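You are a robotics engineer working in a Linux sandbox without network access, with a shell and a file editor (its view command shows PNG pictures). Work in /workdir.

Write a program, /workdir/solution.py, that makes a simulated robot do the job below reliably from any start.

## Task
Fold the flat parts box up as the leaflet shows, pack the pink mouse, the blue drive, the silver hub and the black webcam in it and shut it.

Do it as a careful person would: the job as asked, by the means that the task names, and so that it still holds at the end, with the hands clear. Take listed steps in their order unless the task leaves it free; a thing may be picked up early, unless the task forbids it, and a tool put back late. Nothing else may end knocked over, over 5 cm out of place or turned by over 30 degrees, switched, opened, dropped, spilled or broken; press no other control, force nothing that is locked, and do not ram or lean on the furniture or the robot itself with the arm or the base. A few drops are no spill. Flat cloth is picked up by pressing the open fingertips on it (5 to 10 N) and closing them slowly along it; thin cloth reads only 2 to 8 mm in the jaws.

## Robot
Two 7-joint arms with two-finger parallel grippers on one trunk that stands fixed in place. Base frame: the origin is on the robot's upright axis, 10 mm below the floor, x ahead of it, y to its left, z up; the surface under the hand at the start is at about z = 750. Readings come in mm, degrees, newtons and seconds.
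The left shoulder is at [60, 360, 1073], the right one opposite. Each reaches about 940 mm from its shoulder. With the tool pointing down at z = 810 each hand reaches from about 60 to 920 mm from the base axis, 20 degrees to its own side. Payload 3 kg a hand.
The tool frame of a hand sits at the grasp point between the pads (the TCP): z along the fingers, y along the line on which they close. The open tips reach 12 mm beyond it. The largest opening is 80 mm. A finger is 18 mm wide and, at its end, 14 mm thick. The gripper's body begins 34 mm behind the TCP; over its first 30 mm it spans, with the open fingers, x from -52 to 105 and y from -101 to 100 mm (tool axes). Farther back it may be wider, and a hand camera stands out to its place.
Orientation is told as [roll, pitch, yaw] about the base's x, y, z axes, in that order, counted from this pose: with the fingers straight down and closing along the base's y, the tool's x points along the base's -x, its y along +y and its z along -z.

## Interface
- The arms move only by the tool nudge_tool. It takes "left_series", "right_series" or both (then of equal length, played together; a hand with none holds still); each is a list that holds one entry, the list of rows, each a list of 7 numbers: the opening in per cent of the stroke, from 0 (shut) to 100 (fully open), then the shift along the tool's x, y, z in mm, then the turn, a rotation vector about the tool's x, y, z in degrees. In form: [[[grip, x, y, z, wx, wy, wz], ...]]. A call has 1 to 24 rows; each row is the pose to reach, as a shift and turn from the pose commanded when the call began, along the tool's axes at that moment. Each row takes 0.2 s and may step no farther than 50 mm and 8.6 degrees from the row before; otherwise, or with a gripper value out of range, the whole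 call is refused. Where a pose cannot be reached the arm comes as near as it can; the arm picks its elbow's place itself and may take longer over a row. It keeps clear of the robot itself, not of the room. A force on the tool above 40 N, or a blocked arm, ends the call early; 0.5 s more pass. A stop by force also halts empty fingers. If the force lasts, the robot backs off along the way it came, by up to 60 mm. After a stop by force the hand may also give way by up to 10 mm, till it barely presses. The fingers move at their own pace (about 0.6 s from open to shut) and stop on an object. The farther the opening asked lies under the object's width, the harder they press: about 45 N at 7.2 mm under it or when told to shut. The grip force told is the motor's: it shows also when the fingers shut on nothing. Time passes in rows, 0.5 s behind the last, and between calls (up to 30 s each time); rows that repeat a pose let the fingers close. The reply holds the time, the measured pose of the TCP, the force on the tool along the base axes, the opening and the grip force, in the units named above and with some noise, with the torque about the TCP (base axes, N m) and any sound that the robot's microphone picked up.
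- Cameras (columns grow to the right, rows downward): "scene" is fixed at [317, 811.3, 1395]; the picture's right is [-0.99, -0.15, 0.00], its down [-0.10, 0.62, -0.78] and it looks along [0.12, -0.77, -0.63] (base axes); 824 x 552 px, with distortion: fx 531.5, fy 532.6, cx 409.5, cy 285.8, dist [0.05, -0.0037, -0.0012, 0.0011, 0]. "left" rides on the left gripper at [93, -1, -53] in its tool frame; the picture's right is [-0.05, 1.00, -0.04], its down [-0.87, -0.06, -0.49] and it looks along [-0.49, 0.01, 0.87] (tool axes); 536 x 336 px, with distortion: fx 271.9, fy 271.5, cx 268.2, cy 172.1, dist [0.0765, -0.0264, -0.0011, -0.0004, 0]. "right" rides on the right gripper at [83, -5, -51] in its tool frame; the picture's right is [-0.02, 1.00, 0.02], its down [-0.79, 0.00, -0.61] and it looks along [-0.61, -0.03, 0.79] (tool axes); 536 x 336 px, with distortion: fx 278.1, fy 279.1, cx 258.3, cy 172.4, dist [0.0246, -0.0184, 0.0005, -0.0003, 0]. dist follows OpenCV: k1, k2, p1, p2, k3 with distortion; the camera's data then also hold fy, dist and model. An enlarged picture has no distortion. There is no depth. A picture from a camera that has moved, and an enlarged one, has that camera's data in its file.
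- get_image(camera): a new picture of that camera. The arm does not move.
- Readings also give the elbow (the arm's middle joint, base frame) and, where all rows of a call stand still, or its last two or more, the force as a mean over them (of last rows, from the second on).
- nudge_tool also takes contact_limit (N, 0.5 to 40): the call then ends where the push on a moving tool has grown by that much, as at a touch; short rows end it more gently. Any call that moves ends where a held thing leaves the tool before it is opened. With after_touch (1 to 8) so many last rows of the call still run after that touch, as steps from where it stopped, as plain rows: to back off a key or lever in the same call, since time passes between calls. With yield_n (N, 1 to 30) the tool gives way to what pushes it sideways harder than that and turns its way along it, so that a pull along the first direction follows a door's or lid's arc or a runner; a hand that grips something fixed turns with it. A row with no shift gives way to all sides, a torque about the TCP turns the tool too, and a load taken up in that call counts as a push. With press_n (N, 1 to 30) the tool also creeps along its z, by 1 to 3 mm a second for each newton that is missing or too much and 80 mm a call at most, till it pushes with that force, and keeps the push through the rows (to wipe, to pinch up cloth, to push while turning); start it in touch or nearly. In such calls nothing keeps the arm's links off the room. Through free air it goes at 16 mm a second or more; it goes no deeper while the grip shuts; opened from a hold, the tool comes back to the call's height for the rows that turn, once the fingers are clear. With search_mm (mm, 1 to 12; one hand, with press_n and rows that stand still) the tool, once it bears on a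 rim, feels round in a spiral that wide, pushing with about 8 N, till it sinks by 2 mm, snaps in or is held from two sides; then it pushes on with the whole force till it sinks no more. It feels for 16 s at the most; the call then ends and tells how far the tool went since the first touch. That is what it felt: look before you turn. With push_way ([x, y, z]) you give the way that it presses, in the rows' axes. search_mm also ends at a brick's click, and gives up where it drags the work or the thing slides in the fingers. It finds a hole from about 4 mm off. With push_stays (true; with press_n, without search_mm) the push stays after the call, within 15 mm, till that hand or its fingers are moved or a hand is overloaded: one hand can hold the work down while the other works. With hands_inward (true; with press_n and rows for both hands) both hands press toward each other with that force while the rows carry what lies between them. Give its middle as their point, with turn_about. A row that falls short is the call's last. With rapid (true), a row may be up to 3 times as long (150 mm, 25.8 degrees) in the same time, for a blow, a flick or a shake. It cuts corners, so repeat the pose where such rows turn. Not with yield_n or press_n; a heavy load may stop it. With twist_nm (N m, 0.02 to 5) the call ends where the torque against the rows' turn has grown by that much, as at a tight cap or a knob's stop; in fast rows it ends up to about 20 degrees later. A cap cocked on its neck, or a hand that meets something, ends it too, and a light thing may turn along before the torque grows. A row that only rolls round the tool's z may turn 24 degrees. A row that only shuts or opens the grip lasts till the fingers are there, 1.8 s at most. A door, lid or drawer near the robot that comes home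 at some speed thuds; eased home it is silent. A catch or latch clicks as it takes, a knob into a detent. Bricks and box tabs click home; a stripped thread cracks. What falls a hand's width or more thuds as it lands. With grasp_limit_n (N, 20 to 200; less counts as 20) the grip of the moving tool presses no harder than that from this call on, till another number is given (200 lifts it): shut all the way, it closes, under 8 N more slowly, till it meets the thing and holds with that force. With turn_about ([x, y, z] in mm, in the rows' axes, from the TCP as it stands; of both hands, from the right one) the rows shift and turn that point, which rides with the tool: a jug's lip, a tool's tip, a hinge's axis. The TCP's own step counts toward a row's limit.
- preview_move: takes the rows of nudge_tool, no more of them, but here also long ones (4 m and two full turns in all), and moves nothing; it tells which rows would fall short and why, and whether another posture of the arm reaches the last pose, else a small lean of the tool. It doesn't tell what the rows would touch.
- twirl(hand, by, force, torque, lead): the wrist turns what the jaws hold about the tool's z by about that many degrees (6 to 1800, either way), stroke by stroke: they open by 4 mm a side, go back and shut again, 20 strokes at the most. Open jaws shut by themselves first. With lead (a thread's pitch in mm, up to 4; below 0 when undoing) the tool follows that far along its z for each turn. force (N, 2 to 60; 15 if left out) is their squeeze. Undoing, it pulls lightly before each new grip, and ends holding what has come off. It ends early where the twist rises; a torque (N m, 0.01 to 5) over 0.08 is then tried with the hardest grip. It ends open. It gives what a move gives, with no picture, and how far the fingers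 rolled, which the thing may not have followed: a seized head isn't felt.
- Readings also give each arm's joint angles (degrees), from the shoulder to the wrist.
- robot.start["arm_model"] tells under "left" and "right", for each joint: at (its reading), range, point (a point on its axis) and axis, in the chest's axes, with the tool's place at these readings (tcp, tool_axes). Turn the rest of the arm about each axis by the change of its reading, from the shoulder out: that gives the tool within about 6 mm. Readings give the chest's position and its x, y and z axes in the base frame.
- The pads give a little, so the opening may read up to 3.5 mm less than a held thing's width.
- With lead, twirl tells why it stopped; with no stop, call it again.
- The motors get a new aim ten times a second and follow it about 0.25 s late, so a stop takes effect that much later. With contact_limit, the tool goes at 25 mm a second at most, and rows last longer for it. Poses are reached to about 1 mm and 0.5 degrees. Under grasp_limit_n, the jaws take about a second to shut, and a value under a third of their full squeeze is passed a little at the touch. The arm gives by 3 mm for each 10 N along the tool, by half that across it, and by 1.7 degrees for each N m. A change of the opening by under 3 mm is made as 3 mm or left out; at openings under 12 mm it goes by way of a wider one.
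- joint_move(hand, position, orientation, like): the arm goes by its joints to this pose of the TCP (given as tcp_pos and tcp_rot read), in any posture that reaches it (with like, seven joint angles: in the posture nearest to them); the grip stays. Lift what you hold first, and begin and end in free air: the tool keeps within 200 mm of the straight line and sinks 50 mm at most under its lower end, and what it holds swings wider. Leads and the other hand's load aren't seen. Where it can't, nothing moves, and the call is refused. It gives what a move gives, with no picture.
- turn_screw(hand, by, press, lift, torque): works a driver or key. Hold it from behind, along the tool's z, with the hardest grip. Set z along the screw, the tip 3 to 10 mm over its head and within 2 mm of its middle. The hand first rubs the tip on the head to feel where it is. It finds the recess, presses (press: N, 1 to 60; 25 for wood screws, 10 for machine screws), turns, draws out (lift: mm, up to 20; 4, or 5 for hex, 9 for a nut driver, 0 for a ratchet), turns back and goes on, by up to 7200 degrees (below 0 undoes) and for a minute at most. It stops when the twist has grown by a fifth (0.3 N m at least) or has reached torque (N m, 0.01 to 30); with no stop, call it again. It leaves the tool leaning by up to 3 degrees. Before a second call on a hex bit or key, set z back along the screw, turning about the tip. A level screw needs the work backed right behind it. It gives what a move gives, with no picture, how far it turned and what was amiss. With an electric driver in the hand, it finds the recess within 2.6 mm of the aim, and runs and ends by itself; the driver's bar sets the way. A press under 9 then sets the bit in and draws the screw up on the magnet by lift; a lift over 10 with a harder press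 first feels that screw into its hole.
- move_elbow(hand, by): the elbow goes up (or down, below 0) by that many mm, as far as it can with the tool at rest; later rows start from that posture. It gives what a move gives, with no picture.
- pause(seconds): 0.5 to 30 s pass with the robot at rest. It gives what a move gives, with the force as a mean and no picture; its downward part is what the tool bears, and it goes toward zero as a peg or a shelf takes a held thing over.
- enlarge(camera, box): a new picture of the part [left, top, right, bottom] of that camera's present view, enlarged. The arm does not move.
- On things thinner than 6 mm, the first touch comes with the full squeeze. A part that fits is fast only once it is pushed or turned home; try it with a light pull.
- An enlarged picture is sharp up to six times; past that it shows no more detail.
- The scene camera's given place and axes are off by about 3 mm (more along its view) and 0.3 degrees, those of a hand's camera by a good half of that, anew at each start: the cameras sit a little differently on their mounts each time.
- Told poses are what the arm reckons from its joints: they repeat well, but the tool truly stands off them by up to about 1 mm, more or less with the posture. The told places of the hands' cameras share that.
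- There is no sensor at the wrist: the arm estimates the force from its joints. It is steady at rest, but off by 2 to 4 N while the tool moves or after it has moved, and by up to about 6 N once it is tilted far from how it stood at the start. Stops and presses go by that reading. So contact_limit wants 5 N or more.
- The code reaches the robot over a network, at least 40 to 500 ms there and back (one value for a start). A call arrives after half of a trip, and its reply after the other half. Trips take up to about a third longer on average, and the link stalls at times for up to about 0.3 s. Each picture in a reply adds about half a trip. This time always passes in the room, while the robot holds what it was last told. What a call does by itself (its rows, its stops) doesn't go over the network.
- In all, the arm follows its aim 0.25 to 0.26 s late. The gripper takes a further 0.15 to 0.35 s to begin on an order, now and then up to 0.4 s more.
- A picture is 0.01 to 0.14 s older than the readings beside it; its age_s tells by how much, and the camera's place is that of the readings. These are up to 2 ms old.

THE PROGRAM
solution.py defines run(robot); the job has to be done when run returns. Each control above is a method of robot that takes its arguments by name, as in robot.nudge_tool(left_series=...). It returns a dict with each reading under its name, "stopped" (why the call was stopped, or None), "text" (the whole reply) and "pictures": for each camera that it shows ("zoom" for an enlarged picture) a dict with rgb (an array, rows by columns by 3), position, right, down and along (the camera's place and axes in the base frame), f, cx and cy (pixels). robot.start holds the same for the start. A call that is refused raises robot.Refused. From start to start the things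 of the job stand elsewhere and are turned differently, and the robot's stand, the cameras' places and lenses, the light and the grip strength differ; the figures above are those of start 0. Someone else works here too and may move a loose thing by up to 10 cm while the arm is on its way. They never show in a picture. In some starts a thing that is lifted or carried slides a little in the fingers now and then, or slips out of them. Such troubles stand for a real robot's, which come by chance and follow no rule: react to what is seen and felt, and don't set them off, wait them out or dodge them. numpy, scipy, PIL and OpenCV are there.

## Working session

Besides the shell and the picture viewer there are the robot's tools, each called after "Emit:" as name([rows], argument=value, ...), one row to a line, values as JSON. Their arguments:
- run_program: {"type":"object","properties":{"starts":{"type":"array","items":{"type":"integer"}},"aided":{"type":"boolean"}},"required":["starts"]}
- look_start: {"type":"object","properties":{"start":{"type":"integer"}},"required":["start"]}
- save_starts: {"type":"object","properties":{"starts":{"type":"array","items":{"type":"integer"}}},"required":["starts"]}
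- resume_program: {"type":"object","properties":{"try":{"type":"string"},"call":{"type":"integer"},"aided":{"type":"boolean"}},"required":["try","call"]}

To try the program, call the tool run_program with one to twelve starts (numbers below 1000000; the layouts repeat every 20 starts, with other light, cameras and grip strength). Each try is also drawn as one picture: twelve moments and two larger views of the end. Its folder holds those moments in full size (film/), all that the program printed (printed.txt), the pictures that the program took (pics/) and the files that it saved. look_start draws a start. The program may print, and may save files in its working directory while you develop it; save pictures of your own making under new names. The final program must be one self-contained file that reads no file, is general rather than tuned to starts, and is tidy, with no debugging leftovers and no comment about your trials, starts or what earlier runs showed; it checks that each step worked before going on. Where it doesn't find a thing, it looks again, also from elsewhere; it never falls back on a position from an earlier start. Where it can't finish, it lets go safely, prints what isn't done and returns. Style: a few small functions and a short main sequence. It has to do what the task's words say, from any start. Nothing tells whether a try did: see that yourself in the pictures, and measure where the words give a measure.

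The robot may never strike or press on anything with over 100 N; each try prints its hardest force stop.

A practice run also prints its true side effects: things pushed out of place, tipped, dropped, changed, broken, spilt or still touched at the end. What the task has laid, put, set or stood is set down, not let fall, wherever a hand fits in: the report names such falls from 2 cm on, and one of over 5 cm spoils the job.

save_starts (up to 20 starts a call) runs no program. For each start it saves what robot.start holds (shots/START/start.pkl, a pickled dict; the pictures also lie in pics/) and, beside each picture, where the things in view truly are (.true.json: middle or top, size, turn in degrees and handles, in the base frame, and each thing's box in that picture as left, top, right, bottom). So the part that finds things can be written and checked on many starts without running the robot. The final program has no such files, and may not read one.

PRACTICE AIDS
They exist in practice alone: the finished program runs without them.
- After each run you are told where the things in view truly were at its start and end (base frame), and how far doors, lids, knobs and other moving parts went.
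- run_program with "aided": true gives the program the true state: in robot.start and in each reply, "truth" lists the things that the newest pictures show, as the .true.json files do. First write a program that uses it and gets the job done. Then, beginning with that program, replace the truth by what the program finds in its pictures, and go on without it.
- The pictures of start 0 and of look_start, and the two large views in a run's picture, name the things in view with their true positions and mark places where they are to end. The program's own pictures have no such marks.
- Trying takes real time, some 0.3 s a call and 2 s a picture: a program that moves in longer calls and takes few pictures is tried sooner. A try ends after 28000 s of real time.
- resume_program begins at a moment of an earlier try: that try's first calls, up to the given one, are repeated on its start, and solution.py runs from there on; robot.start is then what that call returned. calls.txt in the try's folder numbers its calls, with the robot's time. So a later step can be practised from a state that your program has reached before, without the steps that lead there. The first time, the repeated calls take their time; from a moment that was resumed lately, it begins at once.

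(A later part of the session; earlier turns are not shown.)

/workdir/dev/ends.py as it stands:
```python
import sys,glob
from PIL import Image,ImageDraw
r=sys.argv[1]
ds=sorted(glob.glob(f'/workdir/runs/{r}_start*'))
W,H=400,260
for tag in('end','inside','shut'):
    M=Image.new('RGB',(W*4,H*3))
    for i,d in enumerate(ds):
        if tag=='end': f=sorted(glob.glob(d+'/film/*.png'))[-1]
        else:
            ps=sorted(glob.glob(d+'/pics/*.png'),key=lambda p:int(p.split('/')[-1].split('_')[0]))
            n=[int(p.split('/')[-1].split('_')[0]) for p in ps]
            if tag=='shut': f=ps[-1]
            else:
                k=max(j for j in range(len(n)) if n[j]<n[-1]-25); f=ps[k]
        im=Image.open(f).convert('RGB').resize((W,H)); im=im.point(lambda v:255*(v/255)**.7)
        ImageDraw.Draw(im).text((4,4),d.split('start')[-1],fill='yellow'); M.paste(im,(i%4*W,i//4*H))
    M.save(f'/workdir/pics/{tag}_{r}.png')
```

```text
truly, at the start (base frame, mm): flat parts box middle [435.0, 172.0, 733.0], turned 6.0 degrees; pink mouse middle [452.0, -118.0, 746.0], turned 38.0 degrees; flat parts box inside top [435.0, 173.0, 734.0], turned 6.0 degrees; blue drive middle [638.0, -223.0, 739.0], turned 153.0 degrees; silver hub middle [618.0, -53.0, 740.0], turned -163.0 degrees; black webcam middle [361.0, -118.0, 745.0], turned 58.0 degrees; box leaflet middle [795.0, 184.0, 864.0], turned -86.0 degrees; flat parts box right side middle [558.0, 184.0, 733.0], turned to 0.0 degrees (shut 90.0, open 0.0); flat parts box right back ear middle [547.0, 287.0, 733.0], turned to 0.0 degrees (shut 90.0, open 0.0); flat parts box right front ear middle [569.0, 78.0, 733.0], turned to -0.0 degrees (shut 90.0, open 0.0); flat parts box right lid wing middle [527.0, 389.0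, 733.0], turned to 0.0 degrees (shut 90.0, open 0.0); flat parts box back wall middle [424.0, 276.0, 733.0], turned to -0.0 degrees (shut 90.0, open 0.0); flat parts box front wall middle [445.0, 68.0, 733.0], turned to -0.0 degrees (shut 90.0, open 0.0); flat parts box wall top middle [448.0, 42.0, 733.0], turned to -0.0 degrees (shut 90.0, open 0.0); flat parts box lid middle [414.0, 374.0, 733.0], turned to 0.0 degrees (shut 90.0, open 0.0); flat parts box inner wall middle [450.0, 17.0, 733.0], turned to 0.0 degrees (shut 90.0, open 0.0)
truly, at the end (base frame, mm): flat parts box inside top [461.0, 218.0, 734.0], turned -5.0 degrees; flat parts box back wall middle [468.0, 299.0, 755.0], turned to 87.4 degrees (shut 90.0, open 0.0); flat parts box lid middle [461.0, 223.0, 774.0], turned to 95.1 degrees (shut 90.0, open 0.0); flat parts box left lid wing middle [366.0, 229.0, 757.0], turned to 94.9 degrees (shut 90.0, open 0.0); flat parts box left side middle [360.0, 225.0, 755.0], turned to 90.4 degrees (shut 90.0, open 0.0); flat parts box right side middle [562.0, 207.0, 755.0], turned to 90.1 degrees (shut 90.0, open 0.0)
truly, parts that move: flat parts box right side turns from 90 (shut) to 0 (open) degrees: 0 at the start, 0 to 153.1 on the way, 90.1 at the end; flat parts box right back ear turns from 90 (shut) to 0 (open) degrees: 0 at the start, -42.4 to 167.9 on the way, 89.4 at the end; flat parts box right front ear turns from 90 (shut) to 0 (open) degrees: -0 at the start, -42 to 153.9 on the way, 89.6 at the end; flat parts box right lid wing turns from 90 (shut) to 0 (open) degrees: 0 at the start, 0 to 170.5 on the way, 94.1 at the end; flat parts box back wall turns from 90 (shut) to 0 (open) degrees: -0 at the start, -1.4 to 90.6 on the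 way, 87.4 at the end; flat parts box front wall turns from 90 (shut) to 0 (open) degrees: -0 at the start, -0 to 90.8 on the way, 89.4 at the end; flat parts box wall top turns from 90 (shut) to 0 (open) degrees: -0 at the start, -0 to 98.1 on the way, 86.4 at the end; flat parts box lid turns from 90 (shut) to 0 (open) degrees: 0 at the start, -2.3 to 95.1 on the way, 95.1 at the end
raise left side failed: the right arm stopped in row 5 (left hand): the force on the tool passed its limit at 40 N (the readings are from after the stop); the commanded pose is now the measured one
raise left side failed: the right arm stopped in row 6 (left hand): the force on the tool passed its limit at 40 N (the readings are from after the stop); the commanded pose is now the measured one
The box is folded, packed and shut.

start 237: the program ran to its end; ended at 1255 s after 699 calls; force stops 1, the hardest at 40 N; side effects: none; picture: runs/131_start237/film.png
truly, at the start (base frame, mm): flat parts box middle [518.0, 16.0, 740.0], turned -23.0 degrees; pink mouse middle [631.0, -185.0, 754.0], turned 101.0 degrees; flat parts box inside top [519.0, 18.0, 742.0], turned -23.0 degrees; blue drive middle [373.0, -175.0, 747.0], turned -147.0 degrees; silver hub middle [588.0, -366.0, 747.0], turned -155.0 degrees; black webcam middle [405.0, -311.0, 752.0], turned -49.0 degrees; flat parts box left side middle [404.0, 64.0, 740.0], turned to 0.0 degrees (shut 90.0, open 0.0); flat parts box back wall middle [558.0, 113.0, 740.0], turned to -0.0 degrees (shut 90.0, open 0.0); flat parts box front wall middle [478.0, -80.0, 740.0], turned to -0.0 degrees (shut 90.0, open 0.0); flat parts box left back ear middle [444.0, 160.0, 740.0], turned to 0.0 degrees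 (shut 90.0, open 0.0); flat parts box left front ear middle [363.0, -34.0, 740.0], turned to -0.0 degrees (shut 90.0, open 0.0); flat parts box wall top middle [468.0, -104.0, 740.0], turned to -0.0 degrees (shut 90.0, open 0.0); flat parts box right side middle [633.0, -32.0, 740.0], turned to 0.0 degrees (shut 90.0, open 0.0); flat parts box inner wall middle [458.0, -127.0, 740.0], turned to 0.0 degrees (shut 90.0, open 0.0); flat parts box right back ear middle [673.0, 64.0, 740.0], turned to 0.0 degrees (shut 90.0, open 0.0); flat parts box lid middle [597.0, 204.0, 740.0], turned to 0.0 degrees (shut 90.0, open 0.0)
truly, at the end (base frame, mm): flat parts box inside top [537.0, 148.0, 742.0], turned -12.0 degrees; flat parts box back wall middle [554.0, 227.0, 763.0], turned to 87.4 degrees (shut 90.0, open 0.0); flat parts box left lid wing middle [444.0, 171.0, 765.0], turned to 94.0 degrees (shut 90.0, open 0.0); flat parts box left side middle [437.0, 168.0, 763.0], turned to 90.4 degrees (shut 90.0, open 0.0)
truly, parts that move: flat parts box left side turns from 90 (shut) to 0 (open) degrees: 0 at the start, 0 to 160.2 on the way, 90.4 at the end; flat parts box back wall turns from 90 (shut) to 0 (open) degrees: -0 at the start, -1.5 to 90.6 on the way, 87.4 at the end; flat parts box front wall turns from 90 (shut) to 0 (open) degrees: -0 at the start, -0.2 to 90.7 on the way, 89.4 at the end; flat parts box left back ear turns from 90 (shut) to 0 (open) degrees: 0 at the start, -71.5 to 152.2 on the way, 89.4 at the end; flat parts box left front ear turns from 90 (shut) to 0 (open) degrees: -0 at the start, -67.4 to 171 on the way, 89.6 at the end; flat parts box wall top turns from 90 (shut) to 0 (open) degrees: -0 at the start, -0 to 98.1 on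 the way, 87.1 at the end; flat parts box right side turns from 90 (shut) to 0 (open) degrees: 0 at the start, 0 to 162.6 on the way, 90.2 at the end; flat parts box inner wall turns from 90 (shut) to 0 (open) degrees: 0 at the start, 0 to 109.7 on the way, 92 at the end
The box is folded, packed and shut.

start 223: the program ran to its end; ended at 1327 s after 736 calls; force stops 1, the hardest at 40 N; side effects: none; picture: runs/131_start223/film.png
truly, at the start (base frame, mm): flat parts box middle [506.0, 79.0, 740.0], turned 26.0 degrees; pink mouse middle [375.0, -348.0, 755.0], turned -32.0 degrees; flat parts box inside top [505.0, 80.0, 741.0], turned 26.0 degrees; blue drive middle [548.0, -223.0, 747.0], turned -169.0 degrees; silver hub middle [495.0, -293.0, 748.0], turned 111.0 degrees; black webcam middle [394.0, -160.0, 752.0], turned 155.0 degrees; flat parts box left side middle [394.0, 25.0, 740.0], turned to 0.0 degrees (shut 90.0, open 0.0); flat parts box left back ear middle [350.0, 119.0, 740.0], turned to 0.0 degrees (shut 90.0, open 0.0); flat parts box left front ear middle [440.0, -71.0, 740.0], turned to -0.0 degrees (shut 90.0, open 0.0); flat parts box back wall middle [461.0, 173.0, 740.0], turned to -0.0 degrees (shut 90.0, open 0.0); flat parts box front wall middle [551.0, -16.0, 740.0], turned to -0.0 degrees (shut 90.0, open 0.0); flat parts box wall top middle [562.0, -39.0, 740.0], turned to -0.0 degrees (shut 90.0, open 0.0); flat parts box inner wall middle [573.0, -62.0, 740.0], turned to 0.0 degrees (shut 90.0, open 0.0); flat parts box left lid wing middle [314.0, 215.0, 740.0], turned to 0.0 degrees (shut 90.0, open 0.0); flat parts box lid middle [418.0, 262.0, 740.0], turned to -0.0 degrees (shut 90.0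, open 0.0); flat parts box right side middle [618.0, 132.0, 740.0], turned to 0.0 degrees (shut 90.0, open 0.0)
truly, at the end (base frame, mm): flat parts box inside top [524.0, 149.0, 741.0], turned -13.0 degrees; flat parts box left back ear middle [468.0, 241.0, 763.0], turned to 89.4 degrees (shut 90.0, open 0.0); flat parts box back wall middle [543.0, 228.0, 763.0], turned to 87.4 degrees (shut 90.0, open 0.0); flat parts box left lid wing middle [431.0, 174.0, 764.0], turned to 92.9 degrees (shut 90.0, open 0.0); flat parts box left side middle [425.0, 171.0, 763.0], turned to 89.6 degrees (shut 90.0, open 0.0)
truly, parts that move: flat parts box left side turns from 90 (shut) to 0 (open) degrees: 0 at the start, 0 to 159.6 on the way, 89.6 at the end; flat parts box left back ear turns from 90 (shut) to 0 (open) degrees: 0 at the start, -69.1 to 148.6 on the way, 89.4 at the end; flat parts box left front ear turns from 90 (shut) to 0 (open) degrees: -0 at the start, -65.9 to 169.9 on the way, 89.6 at the end; flat parts box back wall turns from 90 (shut) to 0 (open) degrees: -0 at the start, -1.4 to 90.6 on the way, 87.4 at the end; flat parts box front wall turns from 90 (shut) to 0 (open) degrees: -0 at the start, -0.2 to 90.6 on the way, 89.4 at the end; flat parts box wall top turns from 90 (shut) to 0 (open) degrees: -0 at the start, -0 to 98.3 on the way, 86.5 at the end; flat parts box inner wall turns from 90 (shut) to 0 (open) degrees: 0 at the start, 0 to 108.6 on the way, 92.6 at the end; flat parts box left lid wing turns from 90 (shut) to 0 (open) degrees: 0 at the start, 0 to 170.8 on the way, 92.9 at the end
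raise left side failed: the right arm stopped in row 2 (left hand): the force on the tool passed its limit at 40 N (the readings are from after the stop); the commanded pose is now the measured one
The box is folded, packed and shut.
```

```bash
cd /workdir && python dev/ends.py 131; cat src/80_shut.py; ls runs/131_start197/pics | grep png | sort -n | tail -32 | tr '\n' ' '; echo; ls runs/131_start210/pics | grep png | sort -n | tail -32 | tr '\n' ' '
```

```text
# ---------------------------------------------------------------- shutting

HALF_SHUT, TUCKING = 56, range(58, 83, 2)  # angles of the lid's crease


def behind_lid(slope):
    """The pose that pushes the lid's far end with the sides of both fingers."""
    R = tool(90, 22, 90)
    corner = folded("lid", {"back wall": min(slope, 90), "lid": max(slope - 90, 0)}, (0, 280, 0))
    return tips(corner + R @ (9, 0, min(20, corner[2] - 8)), R, OPEN)


def astride_hinge(camera, lid):
    """The pose with one finger as a stop behind the back wall and the other one on the lid."""
    return tips(vec(0, 84, 36), tool(camera, 96 - lid, 90), OPEN, 90)


def before_box(y, z):
    return over_wall(0, -90, y, z, 30, OPEN)


def before_flap(lid, flap):
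    """The pose of the right hand whose fingertips hold the flap at these crease angles."""
    _, y, z = folded("flap", {"back wall": 90, "lid": lid, "flap": flap}, (0, 303, 0))
    return before_box(y - 7, max(z - 4, 59))


def way_to_shut(cell, camera):
    """The left hand's poses: up to where the box needs no holding, over to half shut, and down."""
    rest = min(cell.angles["back wall"] + cell.angles["lid"], 40)
    on_lid = folded("lid", {"back wall": 90, "lid": 40}, (0, 249, 0))
    up = [shifted(behind_lid(rest), 50 * Y), *map(behind_lid, np.linspace(rest, 114, 10)),
          finger_back(on_lid, tool(camera, 30, 90), OPEN, -90)]
    over = [shifted(astride_hinge(camera, 50), 9 * Y), astride_hinge(camera, HALF_SHUT)]
    down = [astride_hinge(camera, lid) for lid in TUCKING]
    return Way(cell.left, up + over + down, [standing_edges({})], (up, over, down))


def swing_lid_over(cell, up, over):
    descend(cell, cell.left, up[0])
    cell.angles.update({"back wall": sprung(90), "lid": sprung(HALF_SHUT)})
    cell.left.move(*up, step=12)
    cell.right.back_off(18 * UP, -45 * Y)
    cell.left.move(*over, step=8)


def tuck_flap(cell, down):
    """The right hand guides the flap in behind the front wall while the left one brings the lid down."""
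    left, right = cell.arms
    right.move(before_box(-115, 175), before_flap(HALF_SHUT - 10, 0))
    right.move(*[before_flap(HALF_SHUT, flap) for flap in range(15, 106, 15)], step=8)
    for lid, pose in zip(TUCKING, down):
        left.move(pose, step=2)
        right.move(before_flap(lid, min(110, 182 - lid)), step=3)
    right.back_off(-60 * Y)
    left.move(shifted(down[-1], -6 * UP), step=2)
    left.press(-UP, 15, settle=9)
    left.back_off(vec(0, 4, 12))


def confirm_shut(cell):
    """See that the lid stays down, from as high as an open one would stand."""
    ways = [Way(arm, [tips(vec(0, -40, safe_height(cell)) + 60 * heading(camera), tool(camera), OPEN)])
            for arm, camera in product(cell.arms, (180, 0))]
    views = views_over(cell, reach(cell, ways))
    _, angles, share = match_box(views, cell.box, dict.fromkeys(PANELS, 90.0), ["lid"])
    if share < 0.55 or angles["back wall"] + angles["lid"] < 175:
        raise Trouble("the lid springs back")


def shut(cell):
    """The right hand holds the box down till the left one has pushed the lid over."""
    hold_down(cell, approach(cell, [Way(cell.right, [before_box(-71, 52)])]), 18)
    up, over, down = reach(cell, [way_to_shut(cell, camera) for camera in (180, 0)], alone=False).how
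    swing_lid_over(cell, up, over)
    tuck_flap(cell, down)
    confirm_shut(cell)


def park(cell):
    for arm in cell.arms:
        stand_by(cell, arm)


691_right.png 693_right.png 705_right.png 707_right.png 711_right.png 713_right.png 725_right.png 727_right.png 729_right.png 731_right.png 744_right.png 746_right.png 749_right.png 751_right.png 805_left.png 807_left.png 810_right.png 812_right.png 849_right.png 851_right.png 854_right.png 856_right.png 877_right.png 879_right.png 881_right.png 883_right.png 914_right.png 916_right.png 918_right.png 920_right.png 974_left.png 976_left.png 
681_left.png 683_left.png 686_right.png 688_right.png 701_right.png 703_right.png 705_right.png 707_right.png 719_right.png 721_right.png 724_right.png 726_right.png 738_right.png 740_right.png 743_right.png 745_right.png 757_right.png 759_right.png 762_right.png 764_right.png 818_left.png 820_left.png 823_right.png 825_right.png 862_right.png 864_right.png 866_right.png 868_right.png 885_right.png 887_right.png 905_right.png 907_right.png 
```

```bash
cd /workdir && cat src/70_pack.py src/90_job.py
```

```text
# ---------------------------------------------------------------- packing

GRIP_HEIGHT, CARRY_HEIGHT = 4.0, 62.0


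def way_to_carry(cell, name, place, arm, grip, slack, swing):
    """Take the thing with that grip, the fingers that much wider than it, and carry it low to the
    place, turning it by about that angle."""
    thing = cell.things[name]
    start, yaw = cell.box.to_local(thing.origin), thing.yaw - cell.box.yaw
    swing += half_turns_off(place.yaw - yaw - swing)
    stages = [Frame((*(start + t * (place.origin - start))[:2], CARRY_HEIGHT), yaw + t * swing)
              for t in np.linspace(0, 1, 7)]
    first = Frame(start, yaw).place(grip)._replace(gap=min(THINGS[name].size[1] + slack, OPEN))
    return Way(arm, [first, *[stage.place(grip) for stage in stages]], how=(grip, slack, swing))


def approach_thing(cell, name, place):
    """Take a hand over the thing, and aim anew at what its camera shows from there."""
    for _ in range(4):
        expected = cell.things[name]
        least = half_turns_off(place.yaw + cell.box.yaw - expected.yaw)
        choices = product((0, 14, -14), (22, 13), (least, least - np.copysign(180, least)),
                          cell.arms[::-1], (0, 180))
        ways = [way_to_carry(cell, name, place, arm, tips(vec(off, 0, GRIP_HEIGHT), tool(camera), 0), *how)
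                for off, *how, arm, camera in choices]
        way = reach(cell, ways, touching=name)
        if track(cell, name, views_over(cell, way)) and expected.distance(cell.things[name], 40) < 12:
            return way_to_carry(cell, name, place, way.arm, *way.how)
    raise Trouble(f"the {name} is not where it seemed")


def drag_clear(cell, name):
    """Slide the thing under the fingertips away from what stands too near it."""
    def over(cameras):
        top = cell.box.to_local(cell.things[name].origin) + UP * (WALL + 15)
        return [Way(arm, [tips(top, tool(camera), 0)]) for arm, camera in product(cell.arms, cameras)]

    def room_along(shift):
        return sum(cdist((own + t * shift)[:, :2], near[:, :2]).min(1).clip(max=35).sum() for t in (0.5, 1))

    way = reach(cell, over((180, -90, 90)))
    if not track(cell, name, views_over(cell, way)):
        return
    footprint = square_grid(0.5, 0.25).reshape(-1, 3) * THINGS[name].size
    own = cell.box.to_local(cell.things[name].to_base(footprint))
    near = np.vstack([standing_edges(cell.angles), cell.box.to_local(thing_points(cell, but=name))])
    descend(cell, way.arm, over([azimuth(way.poses[0].R[:, 0])])[0].poses[0])
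    way.arm.lower(GRIP_HEIGHT, step=2)
    way.arm.drag(max((26 * heading(angle) for angle in range(0, 360, 15)), key=room_along))


def grip_thing(arm, name):
    arm.grip(0, grasp_limit_n=25)
    if not 0.42 < arm.measured().gap / THINGS[name].size[1] < 1.2:
        raise Trouble(f"the {name} is not in the fingers")


def set_down(arm):
    """Lower what the hand holds till it stands, and open a little."""
    arm.lower(GRIP_HEIGHT + 2, step=4)
    arm.grip(arm.measured().gap + 6)


def in_box(cell, name):
    x, y, _ = np.abs(cell.box.to_local(cell.things[name].origin))
    return x < PANELS["right side"].hinge and y < PANELS["back wall"].hinge


def look_into_box(cell):
    """Find the box and what is in it."""
    nearest_first = sorted(cell.arms, key=lambda arm: norm(arm.aim.p))
    ways = [Way(arm, [tips(UP * safe_height(cell) + 40 * heading(camera), tool(camera), OPEN)])
            for arm, camera in product(nearest_first, (-90, 180, 0))]
    inside = [name for name in THINGS if in_box(cell, name)]
    views = views_over(cell, reach(cell, ways))
    look(cell, views)
    for name in inside:
        track(cell, name, views)


def taken_along(thing, start, end):
    """Where a thing is on the table after the hand that holds it went from one pose to the other."""
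    R = end.R @ start.R.T
    x, y, _ = end.p + R @ (thing.origin - start.p)
    return Frame((x, y, thing.origin[2]), thing.yaw + azimuth(R[:, 0]))


def carry(cell, name, place):
    try:
        arm, (grip, *carried), *_ = approach_thing(cell, name, place)
        descend(cell, arm, grip)
    except Trouble:
        drag_clear(cell, name)
        raise
    grip_thing(arm, name)
    try:
        arm.move(*carried, settle=1, loaded=True)
    finally:
        cell.things[name] = taken_along(cell.things[name], cell.box.place(grip), arm.commanded)
        grip_thing(arm, name)
        set_down(arm)


def put_in(cell, name):
    place = THINGS[name].place
    try:
        carry(cell, name, place)
    finally:
        withdraw(cell)
        look_into_box(cell)
    if norm(cell.box.to_local(cell.things[name].origin) - place.origin) > 17:
        raise Trouble(f"the {name} is not in its place")


def pack(cell, name):
    """Put the thing in its place; where it cannot be got there, anywhere in the box will do."""
    with suppress(Trouble):
        attempt(cell, put_in, name, tries=3)
    if not in_box(cell, name):
        raise Trouble(f"the {name} is not in the box")


def put_back(cell):
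    """Return the things that someone has moved close to the card."""
    def from_card(thing):
        return norm(edges(cell.angles) - cell.box.to_local(thing.origin)).min()

    before = dict(cell.things)
    for name, views in zip(THINGS, tee(lookouts(cell), len(THINGS))):
        cell.things[name] = find_thing(cell, name, views)
    for name, thing in before.items():
        if from_card(cell.things[name]) < min(from_card(thing) - 20, 110):
            carry(cell, name, Frame(cell.box.to_local(thing.origin), thing.yaw - cell.box.yaw))


# ---------------------------------------------------------------- the job

FOLDING = [
    (raise_left_side,), (place_box, "tray"), (raise_right_side,),
    (flatten_side, "right side"), (flatten_side, "left side"),
    *[(fold_ear, f"{corner} ear") for corner in ("left back", "left front", "right front", "right back")],
    (raise_front_wall,), (roll_front_wall,), (press_front_wall,),
    (place_box, "lid"), (raise_back_wall,), *[(bend_panel, name) for name in BENDS],
    (fold_wing, "right wing"), (fold_wing, "left wing"),
]
STEPS = [(survey,), *FOLDING, *[(pack, name) for name in THINGS], (shut,), (park,)]


def described(step, *arguments):
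    return ": ".join([step.__name__.replace("_", " "), *arguments])


def clear_way(cell, trouble):
    """Undo what may hinder the folding: things that were moved, and a box that stands too tight."""
    with suppress(Trouble):
        put_back(cell)
        if cell.work and isinstance(trouble, NoRoom):
            place_box(cell, cell.work, trouble)
    withdraw(cell)


def attempt(cell, step, *arguments, tries=5):
    """Do the step; where it goes wrong, take the hands off, clear the way and begin it again."""
    for remaining in reversed(range(tries)):
        try:
            return step(cell, *arguments)
        except Trouble as trouble:
            print(f"{described(step, *arguments)} failed: {trouble}")
            withdraw(cell)
            if not remaining:
                raise
            if (step, *arguments) in FOLDING:
                clear_way(cell, trouble)


def run(robot):
    cell = Cell(robot)
    for done, step in enumerate(STEPS):
        try:
            attempt(cell, *step)
        except Trouble:
            print("Not done:", "; ".join(described(*left) for left in STEPS[done:]))
            return
    print("The box is folded, packed and shut.")
```

```bash
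cd /workdir && cat > dev/m2.py <<'E'
import sys
from PIL import Image,ImageDraw
out,cols,*fs=sys.argv[1:]; cols=int(cols)
W,H=536,336
M=Image.new('RGB',(W*cols,H*((len(fs)+cols-1)//cols)))
for i,f in enumerate(fs):
    im=Image.open(f).convert('RGB').resize((W,H)).point(lambda v:255*(v/255)**.7)
    ImageDraw.Draw(im).text((4,4),f.replace('runs/','').replace('/pics',''),fill='yellow'); M.paste(im,(i%cols*W,i//cols*H))
M.save(out)
E
a=runs/131_start197/pics; b=runs/131_start210/pics; python dev/m2.py pics/f131.png 3 $a/744_right.png $a/751_right.png $a/807_left.png $b/757_right.png $b/764_right.png $b/820_left.png $a/810_right.png $b/823_right.png $b/862_right.png; sed -n '748,812p' runs/131_start197/calls.txt | cut -c1-150
```

```text
748 1329.7 s get_image
749 1330.8 s nudge_tool
750 1330.8 s get_image
751 1334.2 s joint_move
752 1336.8 s joint_move
753 1336.8 s get_image
754 1337.9 s nudge_tool
755 1338.0 s get_image
756 1340.6 s nudge_tool
757 1341.6 s nudge_tool
758 1343.7 s nudge_tool
759 1345.3 s nudge_tool
760 1347.4 s nudge_tool
761 1350.7 s joint_move
762 1351.4 s nudge_tool
763 1352.4 s nudge_tool
764 1354.1 s nudge_tool
765 1355.7 s nudge_tool
766 1361.0 s nudge_tool
767 1366.0 s nudge_tool
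768 1367.3 s nudge_tool
769 1369.7 s nudge_tool
770 1371.8 s nudge_tool
771 1374.6 s nudge_tool
772 1375.4 s nudge_tool
773 1376.3 s nudge_tool
774 1377.1 s nudge_tool
775 1378.0 s nudge_tool
776 1378.8 s nudge_tool
777 1379.7 s nudge_tool
778 1380.5 s nudge_tool
779 1381.5 s nudge_tool
780 1382.2 s nudge_tool
781 1383.2 s nudge_tool
782 1383.9 s nudge_tool
783 1384.9 s nudge_tool
784 1385.6 s nudge_tool
785 1386.7 s nudge_tool
786 1387.6 s nudge_tool
787 1390.0 s nudge_tool
788 1392.4 s nudge_tool
789 1394.0 s joint_move
790 1395.6 s joint_move
791 1395.7 s get_image
792 1396.8 s nudge_tool
793 1396.8 s get_image
794 1399.0 s nudge_tool
795 1400.2 s joint_move
796 1400.2 s get_image
797 1401.3 s nudge_tool
798 1401.4 s get_image
799 1404.1 s nudge_tool
800 1405.0 s nudge_tool
801 1407.2 s nudge_tool
802 1408.7 s nudge_tool
803 1410.9 s nudge_tool
804 1412.5 s joint_move
805 1415.2 s joint_move
806 1415.9 s nudge_tool
807 1416.9 s nudge_tool
808 1418.5 s nudge_tool
809 1420.0 s nudge_tool
810 1425.4 s nudge_tool
811 1430.3 s nudge_tool
812 1431.7 s nudge_tool
```

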